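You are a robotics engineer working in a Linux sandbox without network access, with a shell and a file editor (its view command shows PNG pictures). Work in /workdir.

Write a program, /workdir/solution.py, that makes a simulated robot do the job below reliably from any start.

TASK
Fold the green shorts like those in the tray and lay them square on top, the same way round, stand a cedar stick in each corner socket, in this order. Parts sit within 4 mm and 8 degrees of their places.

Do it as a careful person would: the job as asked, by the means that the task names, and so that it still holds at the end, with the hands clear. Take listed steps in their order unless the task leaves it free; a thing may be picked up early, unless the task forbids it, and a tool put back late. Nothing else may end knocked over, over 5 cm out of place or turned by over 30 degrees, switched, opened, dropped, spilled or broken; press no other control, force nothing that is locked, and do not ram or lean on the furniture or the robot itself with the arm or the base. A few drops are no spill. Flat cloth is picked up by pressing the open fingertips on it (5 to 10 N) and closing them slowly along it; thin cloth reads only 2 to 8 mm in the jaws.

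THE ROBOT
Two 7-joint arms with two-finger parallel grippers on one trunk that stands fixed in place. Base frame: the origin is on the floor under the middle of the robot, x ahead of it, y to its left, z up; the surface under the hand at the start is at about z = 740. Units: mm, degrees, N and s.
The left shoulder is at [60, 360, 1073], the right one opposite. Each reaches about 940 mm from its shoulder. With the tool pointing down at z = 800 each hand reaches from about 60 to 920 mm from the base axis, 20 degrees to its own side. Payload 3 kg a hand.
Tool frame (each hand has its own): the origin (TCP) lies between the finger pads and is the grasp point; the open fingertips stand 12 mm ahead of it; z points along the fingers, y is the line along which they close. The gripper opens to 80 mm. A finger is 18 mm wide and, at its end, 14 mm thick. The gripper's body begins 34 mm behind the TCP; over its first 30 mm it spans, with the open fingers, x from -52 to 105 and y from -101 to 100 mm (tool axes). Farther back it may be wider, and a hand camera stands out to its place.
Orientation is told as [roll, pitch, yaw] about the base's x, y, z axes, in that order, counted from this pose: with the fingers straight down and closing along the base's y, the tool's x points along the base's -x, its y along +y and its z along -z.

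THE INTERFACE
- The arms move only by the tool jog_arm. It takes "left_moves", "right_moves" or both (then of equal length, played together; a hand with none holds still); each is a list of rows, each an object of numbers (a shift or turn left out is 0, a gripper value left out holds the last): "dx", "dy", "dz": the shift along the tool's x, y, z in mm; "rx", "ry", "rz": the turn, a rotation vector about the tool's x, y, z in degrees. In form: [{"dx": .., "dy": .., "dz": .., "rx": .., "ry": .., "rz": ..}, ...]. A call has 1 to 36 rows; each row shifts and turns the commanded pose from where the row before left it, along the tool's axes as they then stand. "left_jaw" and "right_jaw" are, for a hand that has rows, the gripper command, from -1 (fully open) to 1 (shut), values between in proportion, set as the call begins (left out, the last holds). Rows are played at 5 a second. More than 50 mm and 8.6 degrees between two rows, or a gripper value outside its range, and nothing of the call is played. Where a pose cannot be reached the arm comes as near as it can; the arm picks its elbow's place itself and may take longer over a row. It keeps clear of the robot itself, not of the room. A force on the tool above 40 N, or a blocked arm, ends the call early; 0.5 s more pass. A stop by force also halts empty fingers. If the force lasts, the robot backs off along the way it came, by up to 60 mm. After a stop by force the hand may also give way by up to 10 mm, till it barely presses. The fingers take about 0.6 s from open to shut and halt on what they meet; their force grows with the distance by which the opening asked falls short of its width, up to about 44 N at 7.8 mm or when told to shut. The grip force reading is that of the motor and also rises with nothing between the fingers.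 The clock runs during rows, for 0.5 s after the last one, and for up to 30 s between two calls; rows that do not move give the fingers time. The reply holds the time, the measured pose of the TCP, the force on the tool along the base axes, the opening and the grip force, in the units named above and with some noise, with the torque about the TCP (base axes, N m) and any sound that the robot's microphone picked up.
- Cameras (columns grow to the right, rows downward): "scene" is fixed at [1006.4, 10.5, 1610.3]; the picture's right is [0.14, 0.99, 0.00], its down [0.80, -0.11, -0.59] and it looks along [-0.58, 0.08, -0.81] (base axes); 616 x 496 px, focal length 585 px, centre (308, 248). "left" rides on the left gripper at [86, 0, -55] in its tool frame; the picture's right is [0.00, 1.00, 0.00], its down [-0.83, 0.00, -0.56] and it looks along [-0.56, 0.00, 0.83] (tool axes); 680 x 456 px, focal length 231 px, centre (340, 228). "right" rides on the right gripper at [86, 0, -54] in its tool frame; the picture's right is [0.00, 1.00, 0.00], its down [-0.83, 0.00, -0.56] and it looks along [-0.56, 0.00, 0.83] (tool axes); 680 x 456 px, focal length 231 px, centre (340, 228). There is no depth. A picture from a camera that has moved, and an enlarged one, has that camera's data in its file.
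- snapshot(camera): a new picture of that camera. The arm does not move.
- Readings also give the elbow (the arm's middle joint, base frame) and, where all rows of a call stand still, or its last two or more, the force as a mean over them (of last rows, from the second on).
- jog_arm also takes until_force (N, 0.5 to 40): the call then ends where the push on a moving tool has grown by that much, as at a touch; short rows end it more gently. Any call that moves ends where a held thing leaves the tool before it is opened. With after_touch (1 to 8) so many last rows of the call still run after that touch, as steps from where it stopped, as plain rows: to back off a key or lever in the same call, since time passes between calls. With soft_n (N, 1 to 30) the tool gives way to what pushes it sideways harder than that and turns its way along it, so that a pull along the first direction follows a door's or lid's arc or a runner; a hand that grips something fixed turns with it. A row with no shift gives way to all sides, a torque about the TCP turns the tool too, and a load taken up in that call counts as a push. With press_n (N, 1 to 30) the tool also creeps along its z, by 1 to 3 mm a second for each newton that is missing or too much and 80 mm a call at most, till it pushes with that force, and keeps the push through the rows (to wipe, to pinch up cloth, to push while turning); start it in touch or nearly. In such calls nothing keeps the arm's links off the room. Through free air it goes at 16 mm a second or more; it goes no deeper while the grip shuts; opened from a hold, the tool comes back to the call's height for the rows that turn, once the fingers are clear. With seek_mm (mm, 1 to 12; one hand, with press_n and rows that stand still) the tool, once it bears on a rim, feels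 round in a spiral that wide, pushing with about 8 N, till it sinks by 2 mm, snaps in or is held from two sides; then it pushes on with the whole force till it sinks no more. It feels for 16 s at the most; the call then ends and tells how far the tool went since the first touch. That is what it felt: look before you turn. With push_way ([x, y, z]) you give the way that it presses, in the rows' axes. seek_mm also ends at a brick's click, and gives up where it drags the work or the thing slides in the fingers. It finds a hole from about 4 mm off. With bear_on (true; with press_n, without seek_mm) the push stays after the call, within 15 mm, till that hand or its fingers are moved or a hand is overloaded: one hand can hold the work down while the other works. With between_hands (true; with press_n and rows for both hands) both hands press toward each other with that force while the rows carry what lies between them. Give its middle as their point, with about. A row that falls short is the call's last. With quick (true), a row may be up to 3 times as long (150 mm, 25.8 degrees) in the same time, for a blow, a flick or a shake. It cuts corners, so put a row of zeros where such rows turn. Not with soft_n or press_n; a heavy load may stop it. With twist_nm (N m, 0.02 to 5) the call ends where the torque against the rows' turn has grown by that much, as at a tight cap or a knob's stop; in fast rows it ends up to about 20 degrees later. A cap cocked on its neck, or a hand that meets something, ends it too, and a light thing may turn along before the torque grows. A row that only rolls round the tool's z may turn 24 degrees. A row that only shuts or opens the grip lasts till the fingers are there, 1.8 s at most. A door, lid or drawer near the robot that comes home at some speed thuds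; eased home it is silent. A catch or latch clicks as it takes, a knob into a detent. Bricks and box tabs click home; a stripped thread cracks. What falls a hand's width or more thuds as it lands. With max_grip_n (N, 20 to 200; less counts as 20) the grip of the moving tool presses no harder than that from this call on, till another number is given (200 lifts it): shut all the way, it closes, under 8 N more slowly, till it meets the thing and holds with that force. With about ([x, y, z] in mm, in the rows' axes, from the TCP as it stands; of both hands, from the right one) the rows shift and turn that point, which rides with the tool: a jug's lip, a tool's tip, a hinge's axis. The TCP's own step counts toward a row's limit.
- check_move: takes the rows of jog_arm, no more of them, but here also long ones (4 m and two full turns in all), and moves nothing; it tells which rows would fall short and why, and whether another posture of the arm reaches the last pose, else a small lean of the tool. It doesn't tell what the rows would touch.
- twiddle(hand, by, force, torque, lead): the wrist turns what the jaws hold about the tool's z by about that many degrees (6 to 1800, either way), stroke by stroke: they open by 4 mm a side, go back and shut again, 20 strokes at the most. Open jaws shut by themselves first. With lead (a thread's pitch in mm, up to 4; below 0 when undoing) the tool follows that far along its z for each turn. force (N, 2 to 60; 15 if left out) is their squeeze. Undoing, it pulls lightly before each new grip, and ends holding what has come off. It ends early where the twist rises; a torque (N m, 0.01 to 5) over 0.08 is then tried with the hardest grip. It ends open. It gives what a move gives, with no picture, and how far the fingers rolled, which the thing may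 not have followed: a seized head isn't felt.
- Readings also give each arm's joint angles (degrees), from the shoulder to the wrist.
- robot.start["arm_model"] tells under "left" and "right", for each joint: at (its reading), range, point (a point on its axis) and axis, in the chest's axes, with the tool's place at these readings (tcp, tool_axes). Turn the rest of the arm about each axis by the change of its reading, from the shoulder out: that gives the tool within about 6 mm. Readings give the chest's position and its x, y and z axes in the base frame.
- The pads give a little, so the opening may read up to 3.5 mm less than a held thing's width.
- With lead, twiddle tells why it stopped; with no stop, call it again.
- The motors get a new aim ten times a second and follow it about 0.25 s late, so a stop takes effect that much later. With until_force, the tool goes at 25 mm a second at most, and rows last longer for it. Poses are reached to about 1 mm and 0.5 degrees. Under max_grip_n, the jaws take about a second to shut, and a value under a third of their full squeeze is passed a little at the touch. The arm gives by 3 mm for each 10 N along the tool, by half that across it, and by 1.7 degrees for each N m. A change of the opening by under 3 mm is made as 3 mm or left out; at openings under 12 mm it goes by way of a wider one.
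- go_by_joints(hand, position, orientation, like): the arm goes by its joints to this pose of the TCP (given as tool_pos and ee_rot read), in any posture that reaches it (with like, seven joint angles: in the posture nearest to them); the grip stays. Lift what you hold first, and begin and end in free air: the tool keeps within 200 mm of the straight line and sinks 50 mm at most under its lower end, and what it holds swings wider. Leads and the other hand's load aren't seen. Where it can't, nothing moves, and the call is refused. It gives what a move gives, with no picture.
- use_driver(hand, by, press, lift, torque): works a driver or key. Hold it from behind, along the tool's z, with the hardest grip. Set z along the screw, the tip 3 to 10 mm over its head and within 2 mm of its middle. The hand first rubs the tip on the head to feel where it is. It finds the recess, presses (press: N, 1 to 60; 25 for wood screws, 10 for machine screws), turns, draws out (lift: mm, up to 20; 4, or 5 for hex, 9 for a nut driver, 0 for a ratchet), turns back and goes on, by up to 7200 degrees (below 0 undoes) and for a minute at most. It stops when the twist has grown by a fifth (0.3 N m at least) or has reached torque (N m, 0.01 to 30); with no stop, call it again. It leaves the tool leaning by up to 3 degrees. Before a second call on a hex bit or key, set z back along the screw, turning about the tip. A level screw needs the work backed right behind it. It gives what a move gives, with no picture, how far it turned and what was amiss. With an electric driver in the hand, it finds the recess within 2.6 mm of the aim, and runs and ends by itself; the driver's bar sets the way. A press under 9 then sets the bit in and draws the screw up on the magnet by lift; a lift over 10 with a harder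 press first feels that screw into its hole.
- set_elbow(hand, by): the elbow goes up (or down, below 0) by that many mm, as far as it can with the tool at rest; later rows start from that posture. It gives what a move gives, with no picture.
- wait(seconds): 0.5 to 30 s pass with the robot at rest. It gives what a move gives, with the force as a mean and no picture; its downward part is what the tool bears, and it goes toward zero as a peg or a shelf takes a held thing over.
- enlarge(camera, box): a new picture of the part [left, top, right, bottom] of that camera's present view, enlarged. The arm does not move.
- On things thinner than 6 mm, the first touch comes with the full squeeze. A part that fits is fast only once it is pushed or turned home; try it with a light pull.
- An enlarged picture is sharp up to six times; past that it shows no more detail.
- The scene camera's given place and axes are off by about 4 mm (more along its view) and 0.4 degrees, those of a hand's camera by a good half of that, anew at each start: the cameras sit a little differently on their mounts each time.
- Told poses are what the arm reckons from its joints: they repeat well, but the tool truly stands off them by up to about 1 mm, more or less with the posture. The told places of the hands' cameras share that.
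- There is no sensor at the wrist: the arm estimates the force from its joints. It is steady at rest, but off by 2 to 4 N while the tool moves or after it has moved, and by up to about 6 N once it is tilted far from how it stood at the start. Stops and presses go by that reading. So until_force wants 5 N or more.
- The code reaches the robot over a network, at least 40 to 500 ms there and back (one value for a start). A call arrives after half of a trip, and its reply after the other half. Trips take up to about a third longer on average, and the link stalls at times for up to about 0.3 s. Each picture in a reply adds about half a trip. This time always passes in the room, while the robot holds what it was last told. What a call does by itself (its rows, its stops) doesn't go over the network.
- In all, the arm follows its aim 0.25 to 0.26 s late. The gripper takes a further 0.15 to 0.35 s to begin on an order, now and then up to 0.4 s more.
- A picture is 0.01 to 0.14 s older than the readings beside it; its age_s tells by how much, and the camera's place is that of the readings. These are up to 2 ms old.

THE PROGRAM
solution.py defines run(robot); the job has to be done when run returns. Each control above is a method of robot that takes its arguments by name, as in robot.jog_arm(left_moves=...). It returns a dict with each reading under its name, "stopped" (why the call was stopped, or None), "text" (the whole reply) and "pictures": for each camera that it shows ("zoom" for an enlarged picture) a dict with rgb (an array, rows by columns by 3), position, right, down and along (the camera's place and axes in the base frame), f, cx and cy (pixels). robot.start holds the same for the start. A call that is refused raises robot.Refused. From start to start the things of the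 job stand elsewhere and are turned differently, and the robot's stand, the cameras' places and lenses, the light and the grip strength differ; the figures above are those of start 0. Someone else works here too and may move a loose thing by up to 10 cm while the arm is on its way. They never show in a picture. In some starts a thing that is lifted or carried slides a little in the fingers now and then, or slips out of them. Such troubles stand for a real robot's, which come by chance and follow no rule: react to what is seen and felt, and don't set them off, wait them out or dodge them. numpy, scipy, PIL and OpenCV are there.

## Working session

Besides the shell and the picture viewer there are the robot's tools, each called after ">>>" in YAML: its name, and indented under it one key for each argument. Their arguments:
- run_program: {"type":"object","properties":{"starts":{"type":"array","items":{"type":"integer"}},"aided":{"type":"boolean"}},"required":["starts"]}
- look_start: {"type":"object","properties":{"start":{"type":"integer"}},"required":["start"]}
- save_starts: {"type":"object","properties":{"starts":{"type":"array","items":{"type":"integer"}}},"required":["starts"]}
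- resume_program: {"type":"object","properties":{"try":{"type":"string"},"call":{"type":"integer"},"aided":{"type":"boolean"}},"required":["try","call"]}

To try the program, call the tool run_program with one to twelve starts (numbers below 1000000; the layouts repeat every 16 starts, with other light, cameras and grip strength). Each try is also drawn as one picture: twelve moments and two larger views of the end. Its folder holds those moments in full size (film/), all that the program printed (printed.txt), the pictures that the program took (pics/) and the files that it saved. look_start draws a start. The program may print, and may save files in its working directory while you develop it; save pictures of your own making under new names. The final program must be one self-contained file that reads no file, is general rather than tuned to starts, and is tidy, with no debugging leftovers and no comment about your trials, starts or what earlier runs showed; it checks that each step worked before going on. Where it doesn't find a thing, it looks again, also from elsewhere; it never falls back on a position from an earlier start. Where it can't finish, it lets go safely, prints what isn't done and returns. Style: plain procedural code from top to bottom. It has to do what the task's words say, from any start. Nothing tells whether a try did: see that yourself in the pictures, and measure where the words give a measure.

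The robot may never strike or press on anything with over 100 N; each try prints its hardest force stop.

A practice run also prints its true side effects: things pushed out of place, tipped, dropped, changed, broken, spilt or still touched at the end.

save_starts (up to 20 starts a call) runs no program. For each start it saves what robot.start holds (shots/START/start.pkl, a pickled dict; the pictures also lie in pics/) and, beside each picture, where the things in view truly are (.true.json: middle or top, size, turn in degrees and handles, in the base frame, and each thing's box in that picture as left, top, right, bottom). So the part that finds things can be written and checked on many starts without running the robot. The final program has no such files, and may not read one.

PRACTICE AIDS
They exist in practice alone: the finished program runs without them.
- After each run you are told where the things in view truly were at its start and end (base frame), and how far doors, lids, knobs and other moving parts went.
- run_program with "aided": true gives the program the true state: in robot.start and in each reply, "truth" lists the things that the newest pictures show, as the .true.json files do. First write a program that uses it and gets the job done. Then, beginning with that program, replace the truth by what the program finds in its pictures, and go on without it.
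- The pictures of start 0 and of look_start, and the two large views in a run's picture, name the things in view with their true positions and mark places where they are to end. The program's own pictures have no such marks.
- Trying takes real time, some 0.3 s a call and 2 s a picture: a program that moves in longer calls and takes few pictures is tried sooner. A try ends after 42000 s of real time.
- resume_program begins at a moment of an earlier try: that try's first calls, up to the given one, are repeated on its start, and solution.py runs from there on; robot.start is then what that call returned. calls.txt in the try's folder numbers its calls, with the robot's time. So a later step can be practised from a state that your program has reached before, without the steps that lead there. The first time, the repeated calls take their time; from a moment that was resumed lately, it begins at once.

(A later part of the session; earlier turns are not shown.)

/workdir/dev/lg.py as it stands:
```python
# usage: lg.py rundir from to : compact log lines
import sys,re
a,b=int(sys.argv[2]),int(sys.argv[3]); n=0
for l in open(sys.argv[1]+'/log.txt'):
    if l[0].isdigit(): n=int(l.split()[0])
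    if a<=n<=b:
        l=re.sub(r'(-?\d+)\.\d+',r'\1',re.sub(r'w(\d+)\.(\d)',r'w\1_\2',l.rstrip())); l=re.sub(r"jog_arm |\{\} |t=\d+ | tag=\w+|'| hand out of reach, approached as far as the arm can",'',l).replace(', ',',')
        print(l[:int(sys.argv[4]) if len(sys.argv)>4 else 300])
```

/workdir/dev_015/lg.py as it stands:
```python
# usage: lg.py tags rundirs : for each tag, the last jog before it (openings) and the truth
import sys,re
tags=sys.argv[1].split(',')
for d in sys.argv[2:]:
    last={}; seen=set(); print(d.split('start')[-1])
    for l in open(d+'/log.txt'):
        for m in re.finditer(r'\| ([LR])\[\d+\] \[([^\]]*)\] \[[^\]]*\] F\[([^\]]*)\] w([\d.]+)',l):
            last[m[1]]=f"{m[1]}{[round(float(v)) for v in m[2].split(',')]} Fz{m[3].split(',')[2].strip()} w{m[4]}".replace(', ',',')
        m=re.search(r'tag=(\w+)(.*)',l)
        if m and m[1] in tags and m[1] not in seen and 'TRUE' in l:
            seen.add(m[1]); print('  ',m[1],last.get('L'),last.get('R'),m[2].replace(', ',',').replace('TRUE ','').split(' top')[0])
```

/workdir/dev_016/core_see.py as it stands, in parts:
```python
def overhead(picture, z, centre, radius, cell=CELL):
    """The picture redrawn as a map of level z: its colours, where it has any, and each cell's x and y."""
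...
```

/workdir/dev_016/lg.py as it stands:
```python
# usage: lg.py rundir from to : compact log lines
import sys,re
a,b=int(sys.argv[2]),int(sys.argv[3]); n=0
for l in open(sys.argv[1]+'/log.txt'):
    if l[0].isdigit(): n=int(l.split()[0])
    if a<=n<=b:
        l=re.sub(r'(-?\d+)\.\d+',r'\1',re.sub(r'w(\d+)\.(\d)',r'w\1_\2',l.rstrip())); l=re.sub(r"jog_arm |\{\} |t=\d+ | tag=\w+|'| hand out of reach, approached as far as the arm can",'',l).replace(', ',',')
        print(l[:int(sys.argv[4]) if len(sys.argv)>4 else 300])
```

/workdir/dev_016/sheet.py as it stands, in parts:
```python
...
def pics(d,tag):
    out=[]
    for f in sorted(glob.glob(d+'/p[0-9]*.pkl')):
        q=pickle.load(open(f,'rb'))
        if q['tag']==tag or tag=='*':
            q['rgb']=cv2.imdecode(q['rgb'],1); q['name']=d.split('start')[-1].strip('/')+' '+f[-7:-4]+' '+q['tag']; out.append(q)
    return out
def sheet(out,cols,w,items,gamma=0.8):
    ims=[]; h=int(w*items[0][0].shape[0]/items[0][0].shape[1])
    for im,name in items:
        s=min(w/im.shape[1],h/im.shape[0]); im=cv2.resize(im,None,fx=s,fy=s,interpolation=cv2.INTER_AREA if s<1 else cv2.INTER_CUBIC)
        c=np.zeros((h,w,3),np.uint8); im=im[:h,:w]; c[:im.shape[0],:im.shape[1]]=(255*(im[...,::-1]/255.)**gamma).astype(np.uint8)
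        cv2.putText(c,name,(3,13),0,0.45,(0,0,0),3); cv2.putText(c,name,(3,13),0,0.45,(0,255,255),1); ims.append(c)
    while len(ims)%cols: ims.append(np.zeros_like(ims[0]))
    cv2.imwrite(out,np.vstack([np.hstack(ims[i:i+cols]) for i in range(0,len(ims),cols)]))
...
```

View /workdir/tmp/a.png

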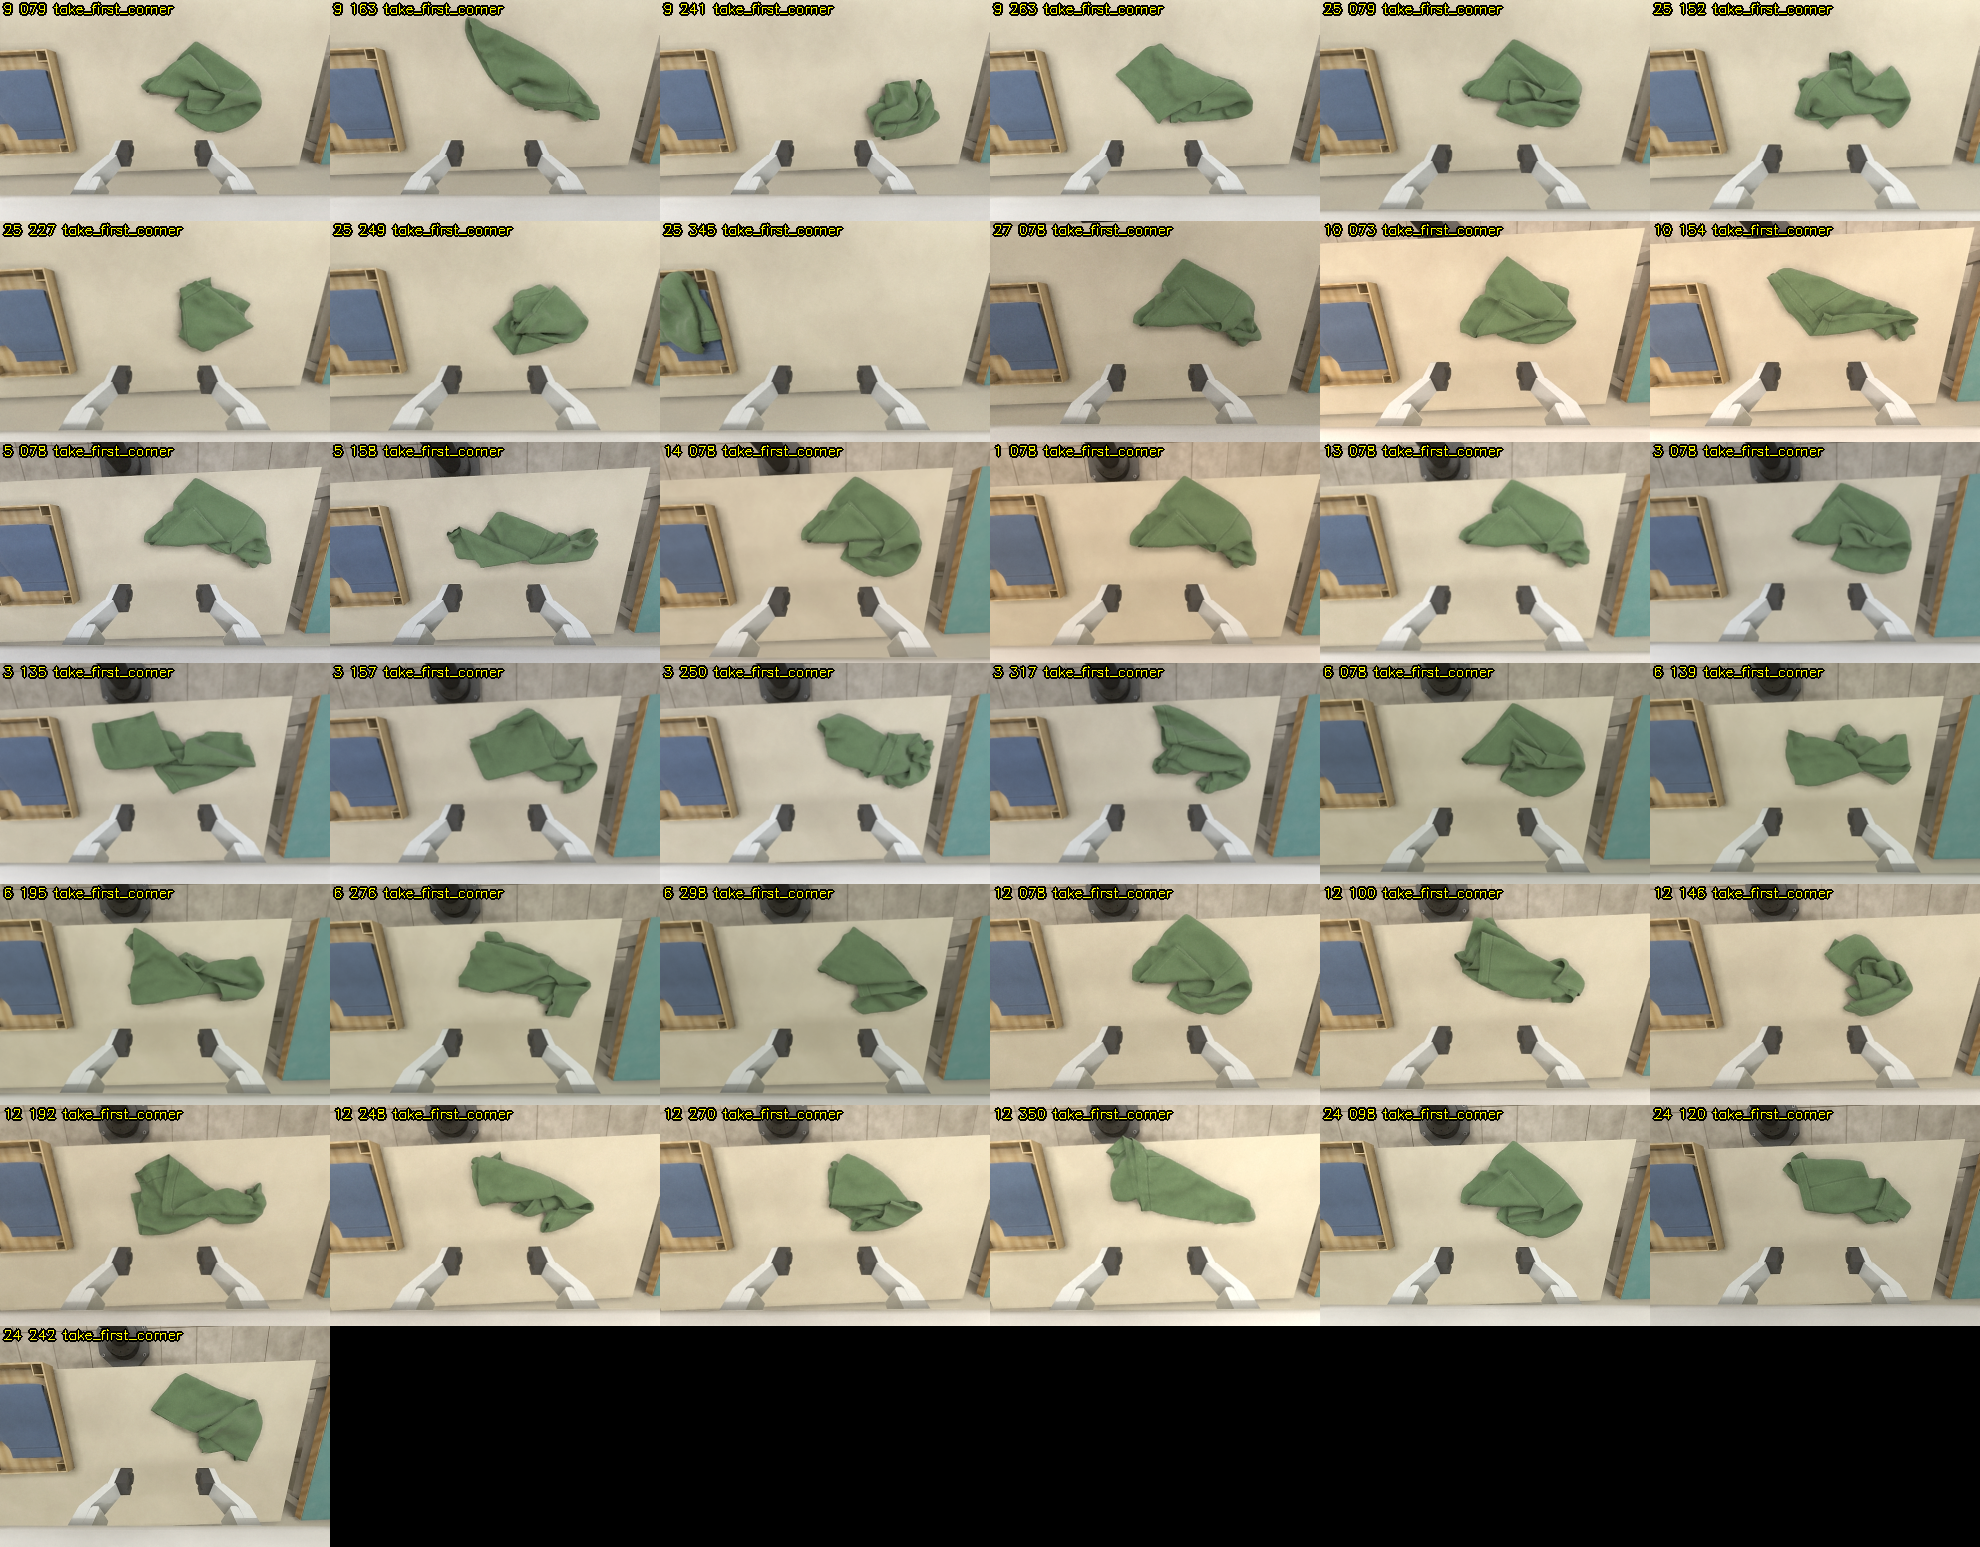

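```bash
cd /workdir && python dev/sheet.py tmp/a.png 6 300 take_first_corner:0 runs/016_start{9,10,11,15,4,0,2,3,6,12,8,7}; python dev/sheet.py tmp/b.png 7 280 spread_shorts runs/019_start{9,25,27,10,5,14,1,13,3,6,12,24}
```

```text
(no output)
```

View /workdir/tmp/a.png

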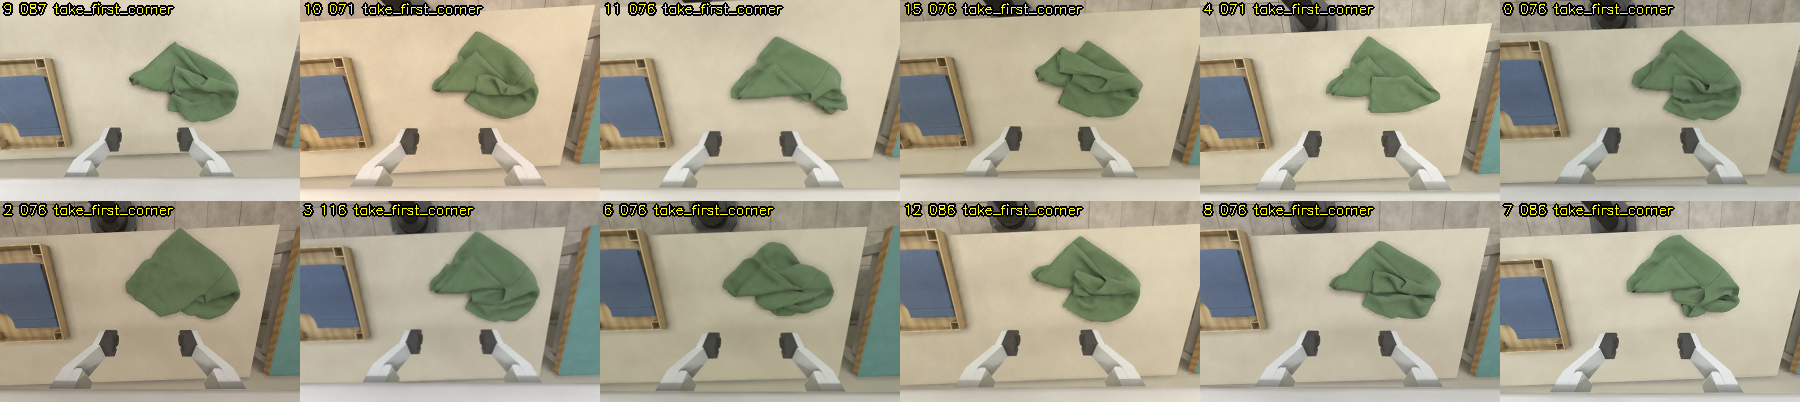

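View /workdir/tmp/b.png

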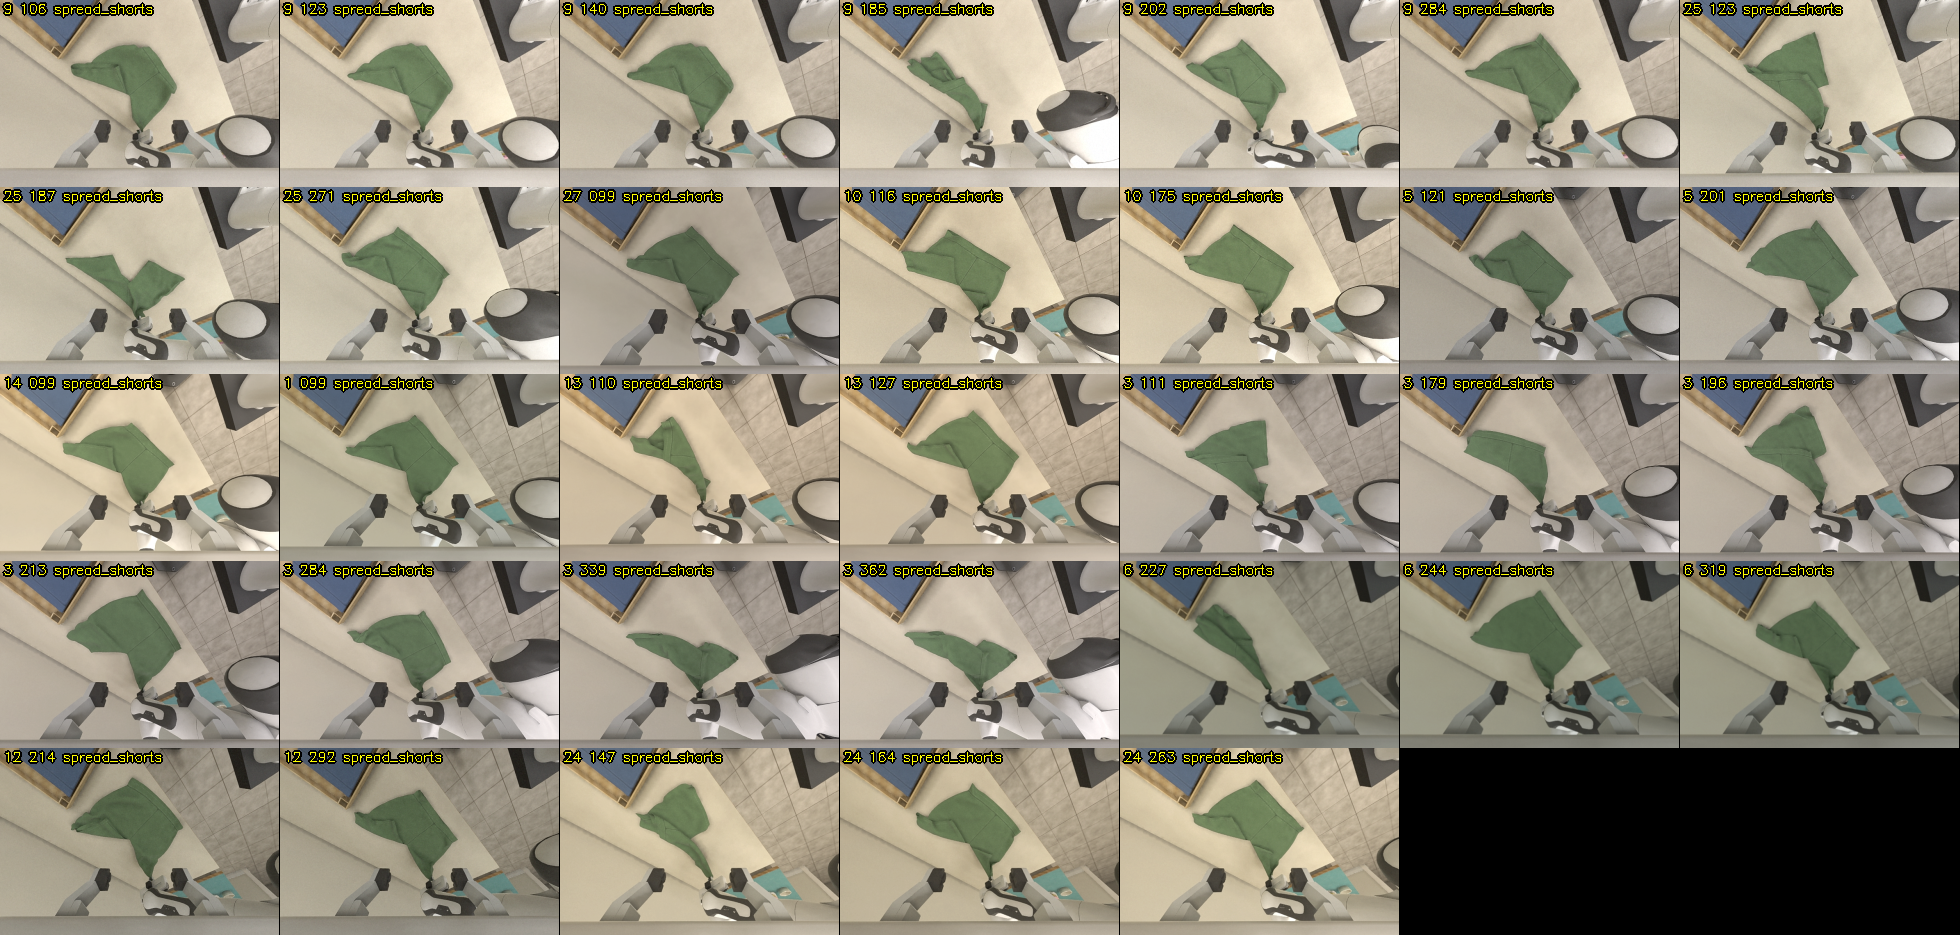

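```bash
cd /workdir && cat > dev/tips.py <<'E'
# usage: tips.py out cols px tag rundirs : overhead maps with true H (red) and W (blue), right arm's reach (yellow)
import sys; sys.path.insert(0,'/workdir/dev')
from sheet import *
exec('\n'.join(open('/workdir/dev/'+f).read() for f in ('core_motion.py','core_see.py')))
px=int(sys.argv[3]); R=270; items=[]; c=np.array([590,370.]); cell=2*R/px
for d in sys.argv[5:]:
    for p in pics(d,sys.argv[4]):
        im=np.ascontiguousarray(overhead(p,748,c,R,cell)[0][:px,:px])
        f=lambda q:(int((q[1]-c[1]+R)/cell),int((q[0]-c[0]+R)/cell))
        cv2.circle(im,f((60,-360)),int(865/cell),(255,255,0),1)
        for g in p['truth'] or []:
            if 'own_corners' in g:
                for q,col in zip(g['own_corners'],[(255,0,0)]*2+[(0,80,255)]*2):
                    if q[2]<850: cv2.circle(im,f(q),3,col,-1)
        items.append((im,p['name'][:6]))
sheet(sys.argv[1],int(sys.argv[2]),px,items)
E
python dev/tips.py tmp/a.png 11 180 take_second_corner runs/019_start{9,25,27,10,5,14,1,13,3,6,12,24}; python dev/lg.py runs/019_start25 333 347 230
```

```text
333 <pick_up_shorts> | L[10] [663,219,1178] [0,20,-12] F[-0,-1,-0] w60_3 q[44,38,-54,57,25,115,-13] | R[10] [609,-319,1000] [0,0,59] F[-1,-0,-0] w59_6 q[-50,9,56,122,-9,52,-48]
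334 snapshot <pick_up_shorts> {camera: left} TRUE H[[618,-401,790],[641,-377,784]] W[[731,-250,785],[722,-250,807]] N[727,-73,796] top818 open0
335 <pinch_pick_up_shorts> {left_jaw: -0} | L[12] [575,-163,904] [-0,0,-44] F[-0,1,-0] w60_3 q[73,51,-40,76,34,63,-16]
336 <pinch_pick_up_shorts> | L[4] [576,-164,813] [-0,0,-45] F[-1,-0,-0] w60_3 q[71,59,-37,75,38,57,-18]
337 <pinch_pick_up_shorts> {press_n: 7,left_jaw: -0} | L[4] [576,-164,802] [-0,0,-45] F[-0,-0,1] w60_3 q[71,60,-36,75,38,56,-18]
338 <pinch_pick_up_shorts> {press_n: 7,max_grip_n: 100,left_jaw: 1} | L[5] [576,-165,799] [0,-0,-45] F[-0,0,5] w3_6 q[71,60,-36,75,38,55,-18]
339 <pinch_pick_up_shorts> | L[3] [576,-164,825] [0,-0,-45] F[0,-1,0] w3_5 q[71,58,-36,76,37,57,-17]
340 <draw_cloth> | L[9] [577,-164,1039] [-1,-3,-18] F[-2,-0,-2] w3_5 q[63,36,-25,75,16,68,19] !! left: row 6 (row 6: the arm would meet the other arm; short by 30 mm and 4 degrees)
341 <draw_cloth> | L[14] [577,-164,1038] [-1,-3,-18] F[-2,-0,-2] w3_5 q[63,36,-25,75,16,68,19] !! left: row 1 (row 1: the arm would meet the other arm; short by 12 mm and 1 degrees)
342 <draw_cloth> | L[31] [577,-164,1038] [-1,-3,-18] F[-2,-0,-2] w3_5 q[63,36,-25,75,16,68,19] !! left: row 1 (row 1: the arm would meet the other arm; short by 12 mm and 1 degrees)
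343 <take_first_corner> {left_jaw: -0} | L[1] [576,-164,1039] [-1,-3,-17] F[-1,-0,0] w59_8 q[63,36,-25,75,16,67,19]
344 <take_first_corner> | L[13] [607,337,1107] [-0,21,-2] F[-0,-1,0] w59_8 q[39,17,-43,93,9,96,-7]
345 snapshot <take_first_corner> {camera: left} TRUE H[[592,-361,795],[643,-346,785]] W[[686,-176,780],[703,-147,786]] N[649,-82,799] top839 open0
346 <pinch_take_first_corner> {left_jaw: -0} | L[16] [450,-242,846] [-0,0,-111] F[-1,-1,0] w59_8 q[63,45,-8,84,7,50,-58]
347 <pinch_take_first_corner> | L[4] [453,-242,794] [0,-0,-110] F[0,-0,3] w56_8 q[64,51,-8,83,9,45,-58] STOP stopped in row 4 (left hand): the force on the tool passed its limit at 58 N (th
```

View /workdir/tmp/a.png

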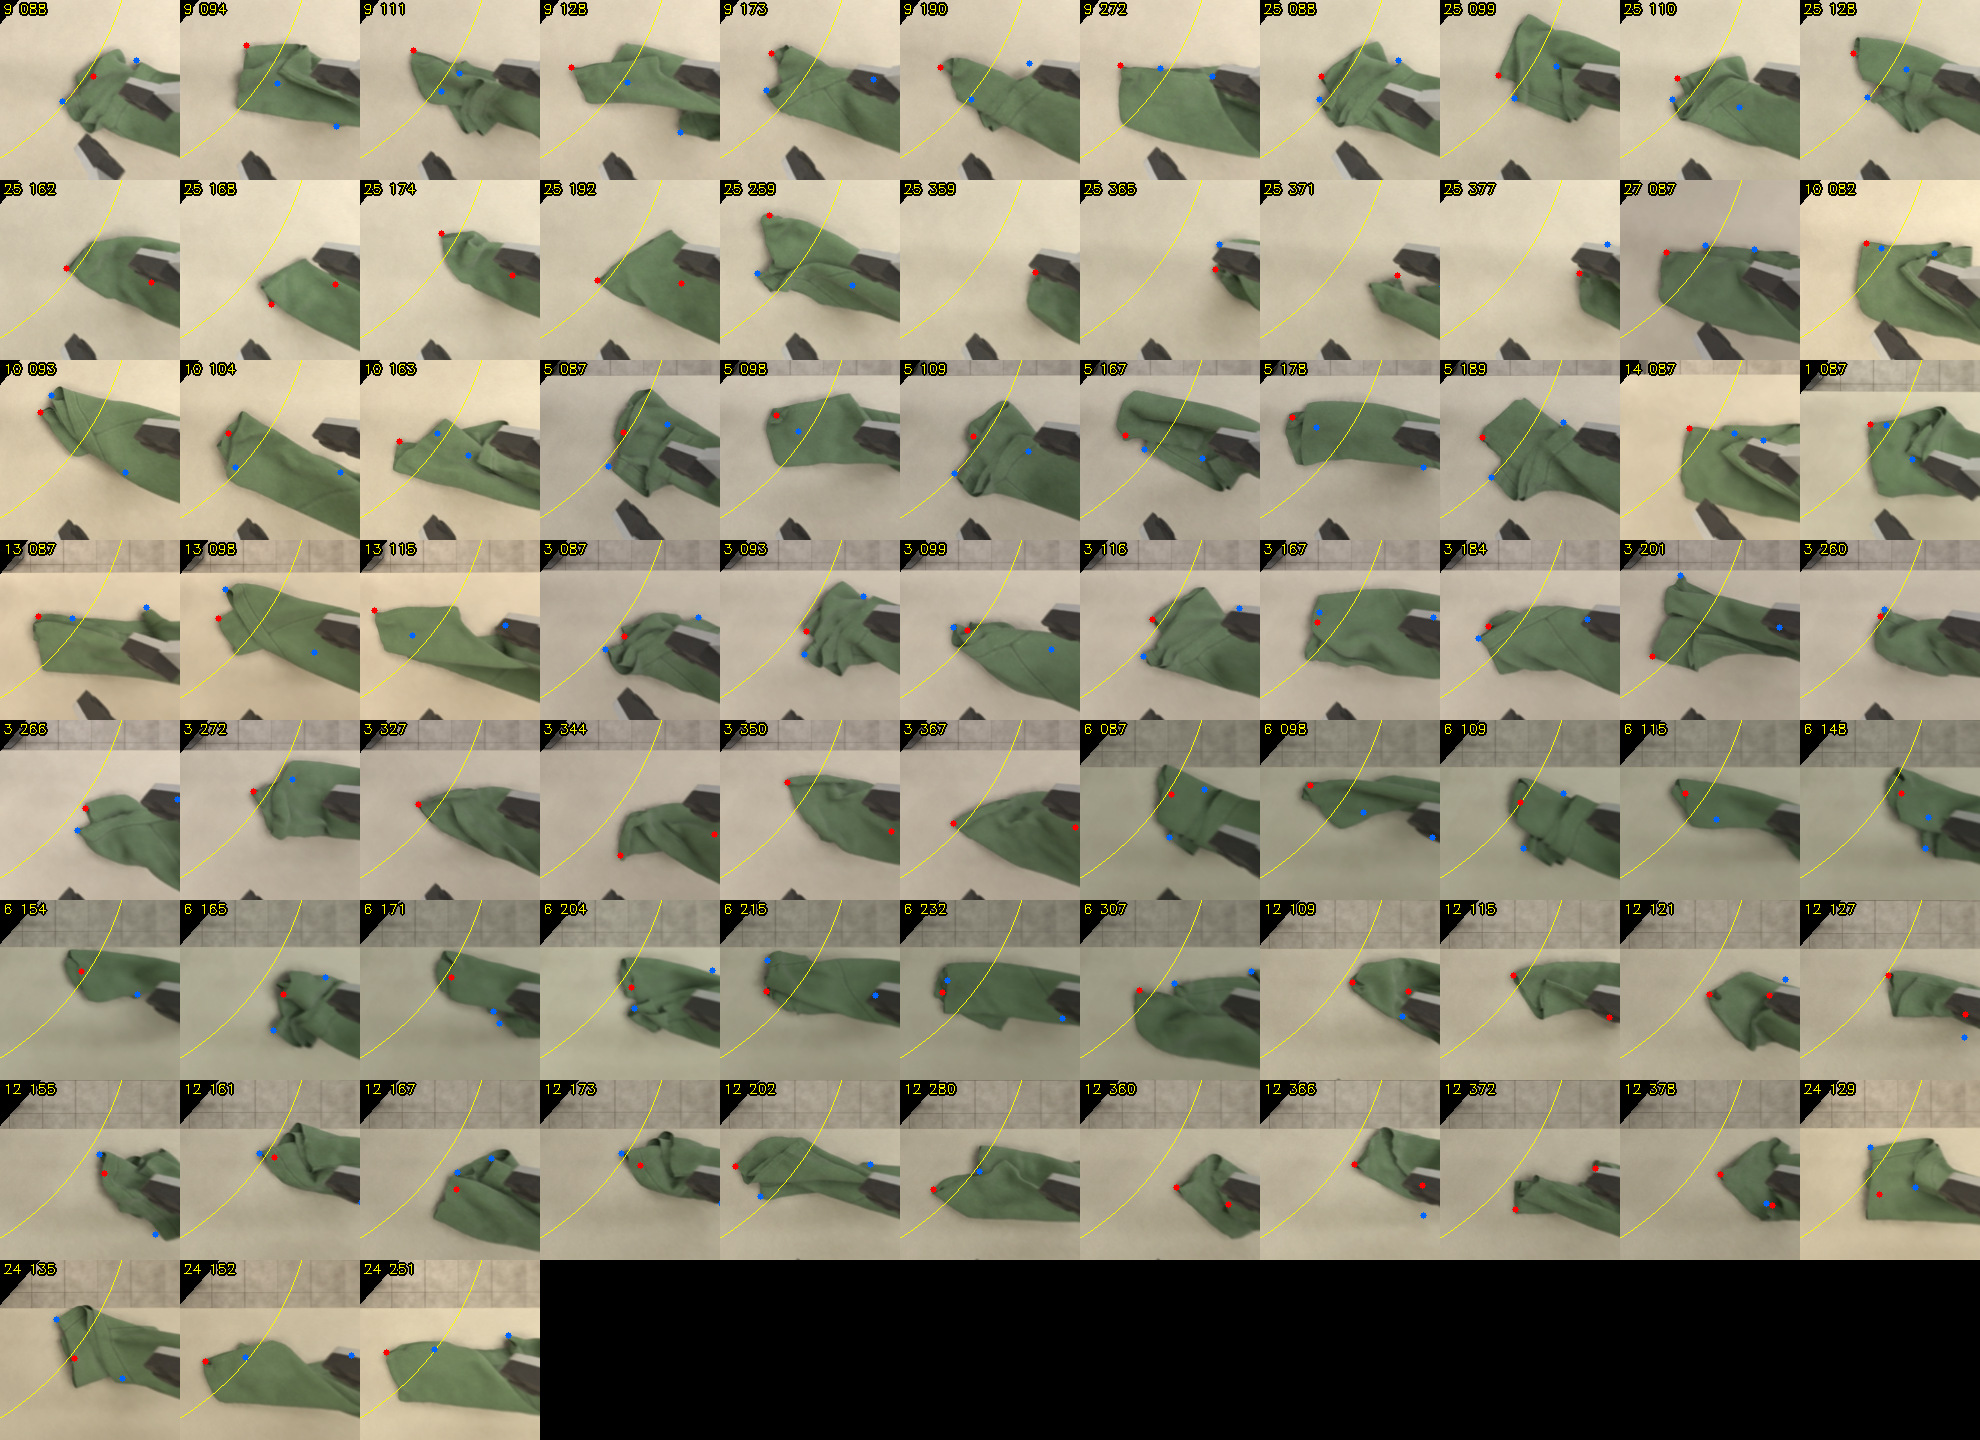

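```bash
cd /workdir && for s in 10 5 3; do n=$(grep "left the tool" runs/019_start$s/log.txt | grep -v "stick" | head -1 | cut -d' ' -f1); echo start $s; python dev/lg.py runs/019_start$s $((n-3)) $n 330 | sed -E 's/q\[[^]]*\]//g'; done; echo; python dev/lg.py runs/019_start12 324 336 260;  python dev/sheet.py tmp/a.png 6 330 open_legs runs/019_start{9,25,27,10,5,14,1,13,3,6,12,24}
```

```text
start 10
134 <pinch_take_side_seams> | L[3] [622,530,782] [0,-0,88] F[-1,-0,1] w5_2  | R[3] [627,41,780] [-0,-0,90] F[0,-0,1] w2_4 
135 <lay_doubled> | L[17] [714,181,1130] [-10,-0,88] F[-2,-0,-1] w5_0  | R[17] [714,-300,1130] [-10,0,89] F[-0,0,-1] w2_4 
136 <tighten> {until_force: 6} | L[9] [714,206,1130] [-10,-0,88] F[-0,-2,-0] w5_0  | R[9] [714,-324,1130] [-10,0,89] F[0,1,-0] w2_4  STOP stopped in row 9 (left hand): the force on the tool changed by as much as was as
# span 531 2
137 <tighten> {until_force: 6} | L[3] [713,217,1130] [-10,-0,88] F[-0,1,0] w0_0  | R[3] [713,-334,1131] [-10,0,89] F[0,0,-0] w2_4  STOP stopped in row 3 (left hand): the held thing left the tool; the commanded pose i !! stopped in row 3 (left hand): the held thing left the tool; th
# AGAIN the cloth slipped from a hand
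start 5
138 <pinch_take_side_seams> {press_n: 7,max_grip_n: 100,left_jaw: 1,right_jaw: 1} | L[5] [636,527,754] [-0,0,88] F[-1,0,7] w3_2  | R[5] [636,40,755] [-0,-0,89] F[-0,0,7] w5_4 
139 <pinch_take_side_seams> | L[3] [636,527,782] [0,0,88] F[-1,0,-2] w2_9  | R[3] [634,39,780] [-0,0,89] F[0,0,0] w5_4 
140 <lay_doubled> | L[17] [723,181,1130] [-9,-0,88] F[-0,-0,-1] w2_9  | R[17] [720,-302,1129] [-10,0,90] F[0,1,-1] w5_4 
141 <tighten> {until_force: 6} | L[9] [723,214,1130] [-9,-0,88] F[-1,0,-1] w0_0  | R[9] [720,-335,1129] [-10,0,90] F[-0,1,-1] w5_0  STOP stopped in row 9 (left hand): the held thing left the tool; the commanded pose i !! stopped in row 9 (left hand): the held thing left the tool; 
# AGAIN the cloth slipped from a hand
start 3
230 <pinch_take_side_seams> {press_n: 7,max_grip_n: 100,left_jaw: 1,right_jaw: 1} | L[5] [628,538,754] [-0,0,87] F[-1,0,7] w4_6  | R[5] [620,49,754] [-0,-0,90] F[-2,-0,6] w4_1 
231 <pinch_take_side_seams> | L[3] [627,538,781] [-0,0,87] F[0,-2,-1] w4_1  | R[3] [619,48,779] [-0,-0,89] F[-1,-0,-1] w2_3 
232 <lay_doubled> | L[17] [718,178,1129] [-9,-0,88] F[-0,-2,-2] w3_8  | R[17] [716,-305,1129] [-9,0,89] F[-1,0,-1] w2_3 
233 <tighten> {until_force: 6} | L[9] [719,212,1130] [-9,-0,88] F[1,-0,-2] w0_0  | R[9] [716,-338,1130] [-9,0,89] F[-0,0,-1] w2_3  STOP stopped in row 9 (left hand): the held thing left the tool; the commanded pose i !! stopped in row 9 (left hand): the held thing left the tool; t
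# AGAIN the cloth slipped from a hand

324 <pinch_take_left_half> {press_n: 7,right_jaw: -0} | R[4] [696,214,757] [0,34,-144] F[-0,-0,5] w45_9 q[-122,-79,153,53,39,19,-189]
325 <pinch_take_left_half> {press_n: 7,max_grip_n: 100,right_jaw: 1} | R[5] [697,215,758] [0,34,-143] F[0,-0,8] w3_9 q[-122,-80,154,52,39,18,-190]
326 <pinch_take_left_half> | R[3] [697,213,782] [0,34,-143] F[-0,-1,-0] w3_9 q[-121,-76,153,56,39,19,-191]
327 <draw_cloth> | R[12] [661,77,795] [-10,-0,144] F[-0,0,1] w3_6 q[-112,-62,137,81,56,47,-137]
328 <pinch_take_left_half> {left_jaw: 0} | L[9] [537,257,881] [-1,8,80] F[-0,-1,-1] w34_2 q[66,15,-54,138,37,35,62] !! left: row 7 (row 7: the arm would meet the other arm; short by 40 mm and 4 degrees)
# REFUSED go_by_joints it found no way there; nothing moved
# AGAIN a hand cannot get to the cloth
329 <put_cloth_down> {left_jaw: -0} | L[1] [537,258,881] [-1,8,80] F[0,-0,-1] w60_3 q[66,15,-54,138,37,36,62]
330 <put_cloth_down> | L[13] [599,520,999] [-0,0,0] F[-0,-0,-1] w60_3 q[39,13,-58,120,14,53,-26]
331 <put_cloth_down> | R[32] [683,220,849] [-7,-22,61] F[-0,-0,-0] w3_3 q[-111,-76,128,53,63,47,-38]
332 <put_cloth_down> {right_jaw: -0} | R[1] [683,220,849] [-7,-22,61] F[-0,-0,0] w60_0 q[-111,-76,128,54,63,47,-38]
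333 <put_cloth_down> | R[15] [611,-320,1002] [0,0,60] F[-1,2,-1] w60_0 q[-99,-31,96,120,36,61,-81]
334 <pick_up_shorts> | L[10] [661,219,1179] [0,20,-12] F[0,-0,-1] w60_3 q[39,34,-43,58,19,114,-10] | R[10] [610,-319,1000] [-0,-0,60] F[-0,1,0] w60_0 q[-98,-31,96,121,36,60,-81]
335 snapshot <pick_up_shorts> {camera: left} TRUE H[[642,30,754],[659,202,795]] W[[664,379,748],[731,107,750]] N[803,254,741] top832 open0
336 <pick_up_shorts> {left_jaw: -0} | L[13] [645,131,872] [-0,-0,-94] F[-0,-0,-1] w60_3 q[45,31,-26,109,19,43,-85]
```

View /workdir/tmp/a.png

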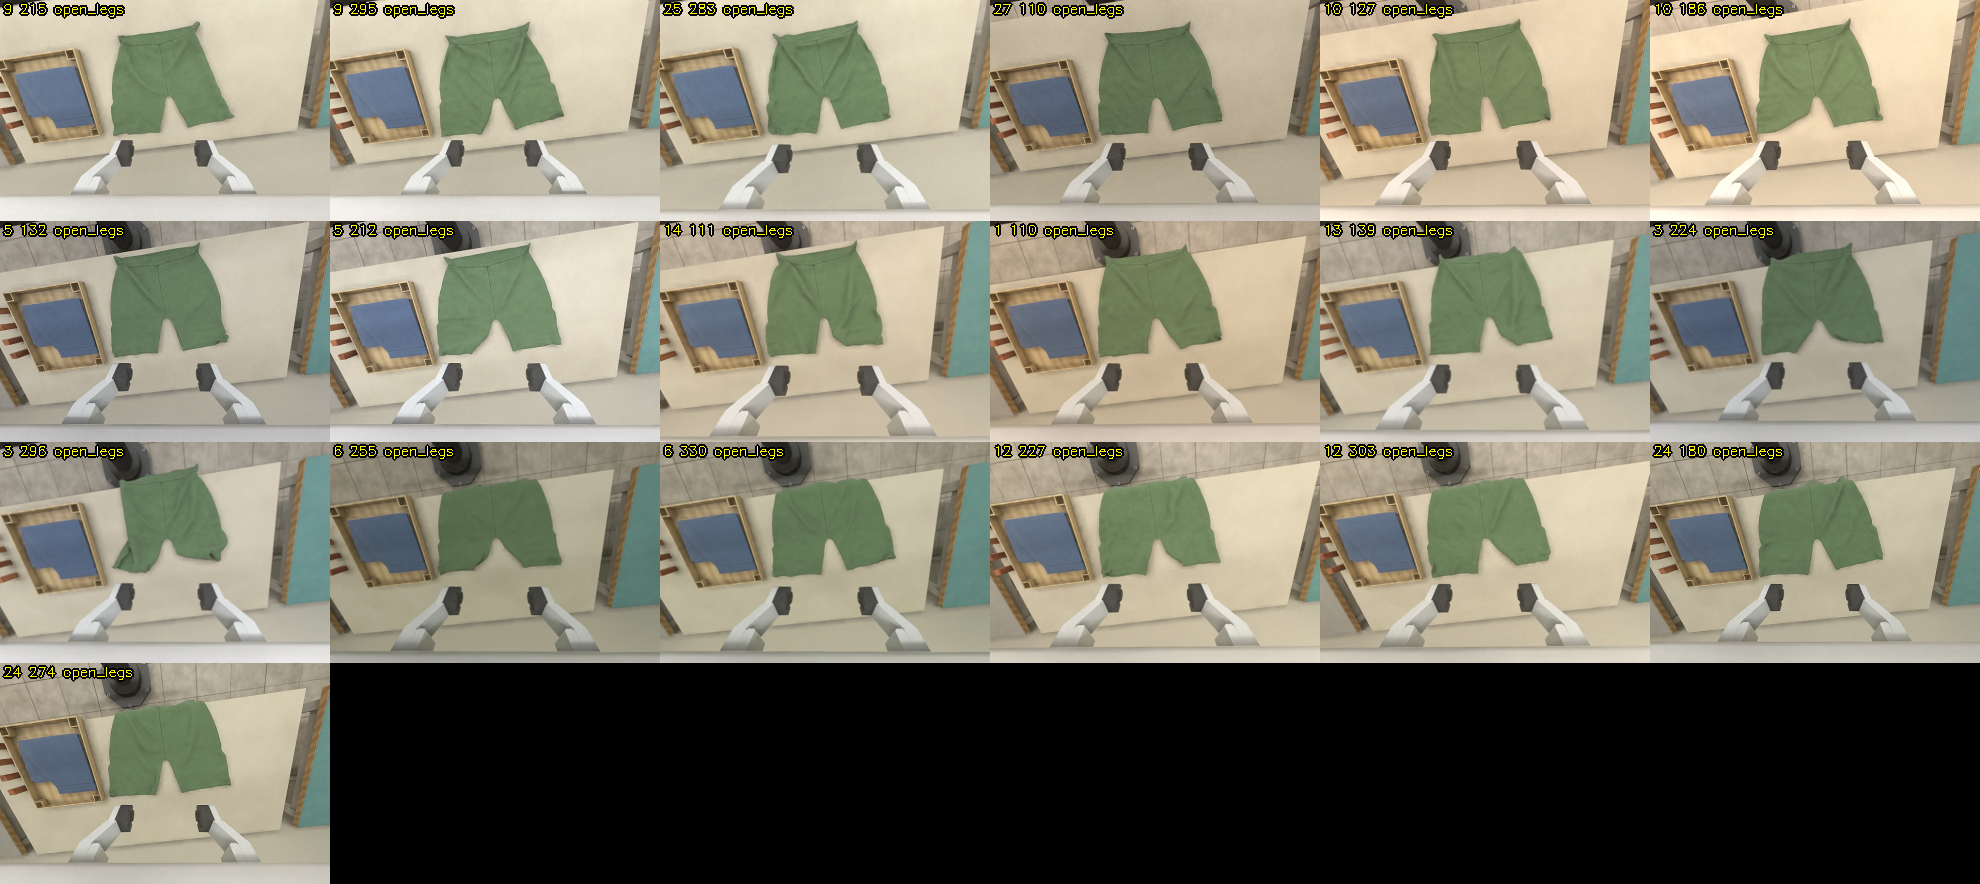

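```bash
cd /workdir && grep -c go_by_joints runs/019_start*/log.txt | tr '\n' ' '; echo; grep -B1 "go_by_joints" runs/019_start*/log.txt | grep -v "^--" | sed -E 's/runs.019_start//; s/.log.txt.//; s/t=[0-9.]+ //; s/F\[[^]]*\]//g; s/\.[0-9]([],])/\1/g; s/, /,/g; s/\{[^}]*\}//' | cut -c1-210 | head -40; python dev/lg.py runs/019_start12 296 323 400 | grep -o "^[0-9]* <[a-z_]*>\|R\[[0-9]*\] \[[^]]*\]\|q\[[^]]*\]" | tr '\n' ' ' | sed -E 's/ ([0-9]+ <)/\n\1/g'
```

```text
runs/019_start1/log.txt:1 runs/019_start10/log.txt:1 runs/019_start12/log.txt:3 runs/019_start13/log.txt:2 runs/019_start14/log.txt:1 runs/019_start24/log.txt:1 runs/019_start25/log.txt:2 runs/019_start27/log.txt:2 runs/019_start3/log.txt:0 runs/019_start5/log.txt:1 runs/019_start6/log.txt:0 runs/019_start9/log.txt:4 
1219 jog_arm <find_tray>  | R[24] [691,-223,1130] [-0,19,12]  w46.0 q[-136,-47,118,55,34,113,-16]
1220 go_by_joints <go_by_joints>  | R[0] [692,-225,1129] [-0,20,11]  w46.0 q[13,34,-1,57,0,108,0]
10210 jog_arm <draw_cloth>  | R[12] [650,90,794] [-10,0,144]  w2.8 q[18,54,22,84,-24,36,-94]
10211 go_by_joints <go_by_joints>  | R[0] [649,90,795] [-9,0,144]  w2.8 q[4,62,42,82,-48,44,-83]
12322 jog_arm <pinch_take_left_half>  | R[8] [696,212,846] [-0,34,-144]  w45.9 q[-119,-66,152,64,39,21,-192]
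12# REFUSED go_by_joints it found no way there; nothing moved
12328 jog_arm <pinch_take_left_half>  | L[9] [537,257,881] [-1,8,80]  w34.2 q[66,15,-54,138,37,35,62] !! left hand out of reach,approached as far as the arm can: row 7 (row 7: the arm would meet the other arm; 
12# REFUSED go_by_joints it found no way there; nothing moved
12358 jog_arm <take_second_corner>  | R[13] [562,198,1015] [0,0,48]  w60.0 q[-99,-57,118,62,48,84,-18]
12359 go_by_joints <go_by_joints>  | R[0] [560,198,1015] [0,0,48]  w60.0 q[47,41,1,65,0,73,0]
13163 jog_arm <draw_cloth>  | R[12] [664,89,795] [-10,0,144]  w2.6 q[17,56,23,81,-26,38,-94]
13164 go_by_joints <go_by_joints>  | R[0] [664,89,795] [-9,0,143]  w2.6 q[5,64,42,78,-48,45,-84]
13252 jog_arm <find_tray>  | R[24] [683,-226,1131] [0,18,12]  w46.0 q[-131,-44,116,63,33,109,-17]
13253 go_by_joints <go_by_joints>  | R[0] [683,-226,1131] [0,17,12]  w46.0 q[12,29,-1,65,0,103,0]
14136 jog_arm <draw_cloth>  | R[12] [654,91,795] [-9,-0,144]  w3.3 q[20,54,20,83,-21,36,-96]
14137 go_by_joints <go_by_joints>  | R[0] [655,90,795] [-9,0,144]  w3.3 q[4,63,42,81,-48,44,-83]
24388 jog_arm <find_tray>  | R[24] [681,-227,1131] [0,17,12]  w46.1 q[-131,-43,117,64,32,108,-17]
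24389 go_by_joints <go_by_joints>  | R[0] [680,-228,1131] [-0,18,11]  w46.1 q[12,28,0,66,0,102,0]
25121 jog_arm <spread_shorts>  | R[14] [495,170,1183] [0,2,50]  w70.0 q[-93,-41,116,60,36,98,-15]
25122 go_by_joints <go_by_joints>  | R[0] [493,169,1182] [0,1,50]  w70.0 q[49,27,1,63,0,90,0]
25307 jog_arm <draw_cloth>  | R[12] [613,88,794] [-10,0,144]  w2.7 q[45,46,-7,94,14,29,-115]
25308 go_by_joints <go_by_joints>  | R[0] [612,88,794] [-10,0,144]  w2.7 q[2,57,42,91,-50,40,-78]
27135 jog_arm <draw_cloth>  | R[12] [667,89,795] [-9,0,144]  w2.9 q[19,56,20,80,-21,38,-97]
27136 go_by_joints <go_by_joints>  | R[0] [666,90,794] [-9,0,144]  w2.9 q[5,64,42,78,-48,45,-85]
27220 jog_arm <find_tray>  | R[24] [693,-227,1130] [0,20,11]  w46.0 q[-137,-48,118,54,36,115,-16]
27221 go_by_joints <go_by_joints>  | R[0] [691,-226,1130] [0,20,11]  w46.0 q[12,34,-1,57,0,107,0]
5320 jog_arm <find_tray>  | R[24] [681,-226,1133] [0,18,12]  w46.1 q[-130,-44,114,64,33,109,-18]
5321 go_by_joints <go_by_joints>  | R[0] [683,-227,1131] [0,18,12]  w46.1 q[12,29,-1,65,0,103,0]
9204 jog_arm <pinch_open_legs>  | L[11] [513,406,846] [0,0,-45]  w53.6 q[112,-19,-123,144,-35,29,-25] | R[11] [530,91,846] [0,0,45]  w53.6 q[42,34,1,103,0,41,-1]
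9205 go_by_joints <go_by_joints>  | L[0] [513,406,846] [0,-0,-45]  w53.6 q[-4,9,-1,146,0,24,-51]
9319 jog_arm <draw_cloth>  | R[12] [611,83,795] [-10,0,143]  w3.8 q[41,45,-2,95,9,28,-112]
9320 go_by_joints <go_by_joints>  | R[0] [611,83,795] [-10,0,144]  w3.8 q[-1,61,47,92,-57,43,-75]
9412 jog_arm <find_tray>  | R[26] [424,-391,878] [-0,2,179]  w46.1 q[18,16,-28,131,-164,-32,-21] !! right hand out of reach,approached as far as the arm can: row 3 (row 3: joint 5,6 at its end (1 is at the shou
9413 go_by_joints <go_by_joints>  | R[0] [665,-220,1127] [-0,22,13]  w46.1 q[13,29,0,66,0,106,0]
9423 jog_arm <slide_tray>  | L[14] [599,520,998] [-0,0,0]  w48.1 q[97,-19,-110,119,-22,55,0]
9424 go_by_joints <go_by_joints>  | L[0] [600,519,999] [-0,0,0]  w48.1 q[-15,7,-1,120,0,52,-16]
296 <pinch_open_legs> q[15,36,-24,126,36,24,-84] R[4] [556,145,755] q[19,60,32,82,-39,48,20]
297 <pinch_open_legs> q[15,36,-24,126,37,24,-84] R[5] [556,148,755] q[20,60,32,82,-38,48,20]
298 <pinch_open_legs> q[17,32,-27,128,33,26,-82] R[3] [555,147,781] q[19,57,33,83,-37,50,20]
299 <open_legs> q[13,39,-31,65,23,66,-62] R[16] [836,119,1104] q[18,56,22,53,-55,18,20]
300 <open_legs> q[6,20,-7,154,62,3,-108] R[19] [419,123,763] q[22,44,30,112,-46,33,40]
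301 <open_legs> q[6,20,-7,154,62,3,-108] R[1] [419,123,763] q[22,44,30,112,-46,33,40]
302 <open_legs> q[31,29,-38,60,15,112,-8] R[15] [611,-319,998] q[-40,8,45,122,-7,52,-50]
304 <find_tray> R[9] [684,-228,1131] q[-12,34,37,64,-16,104,9]
306 <pinch_take_side_seams> q[27,38,-45,113,39,44,47] R[15] [659,25,846] q[0,55,44,83,-42,58,-35]
307 <pinch_take_side_seams> q[21,49,-37,109,47,38,41] R[4] [659,25,757] q[3,63,39,81,-46,51,-34]
308 <pinch_take_side_seams> q[21,49,-37,109,48,38,41] R[4] [659,25,755] q[3,63,38,80,-46,51,-34]
309 <pinch_take_side_seams> q[21,49,-37,109,47,38,41] R[5] [660,25,756] q[3,63,38,80,-46,51,-34]
310 <pinch_take_side_seams> q[22,46,-39,110,45,39,43] R[3] [659,25,782] q[2,60,40,82,-44,53,-35]
311 <lay_doubled> q[59,26,-54,89,21,66,90] R[17] [720,-312,1128] q[-45,21,58,95,-21,64,-72]
312 <tighten> q[60,25,-56,90,21,66,88] R[7] [720,-330,1128] q[-47,21,58,95,-20,63,-74]
313 <lay_doubled> q[36,52,-42,60,36,47,85] R[9] [896,-327,1094] q[-19,51,42,55,-38,60,-74]
315 <lay_doubled> q[55,31,-26,137,57,9,65] R[19] [522,-327,800] q[-36,23,30,143,-62,11,-38]
316 <fold_across> q[55,31,-26,137,56,9,66]
317 <fold_across> q[60,32,-40,65,19,96,-9]
319 <fold_across> R[1] [521,-328,799] q[-35,23,29,143,-62,11,-37]
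320 <fold_across> q[54,11,-69,127,14,49,36] R[14] [522,-327,939] q[-62,-13,69,149,23,27,-102]
321 <take_left_half> R[14] [701,-22,961] q[-124,-44,140,78,29,67,-177]
322 <pinch_take_left_half> R[8] [696,212,846] q[-119,-66,152,64,39,21,-192]
323 <pinch_take_left_half> R[4] [694,213,758] q[-121,-79,154,54,39,18,-190] 
```

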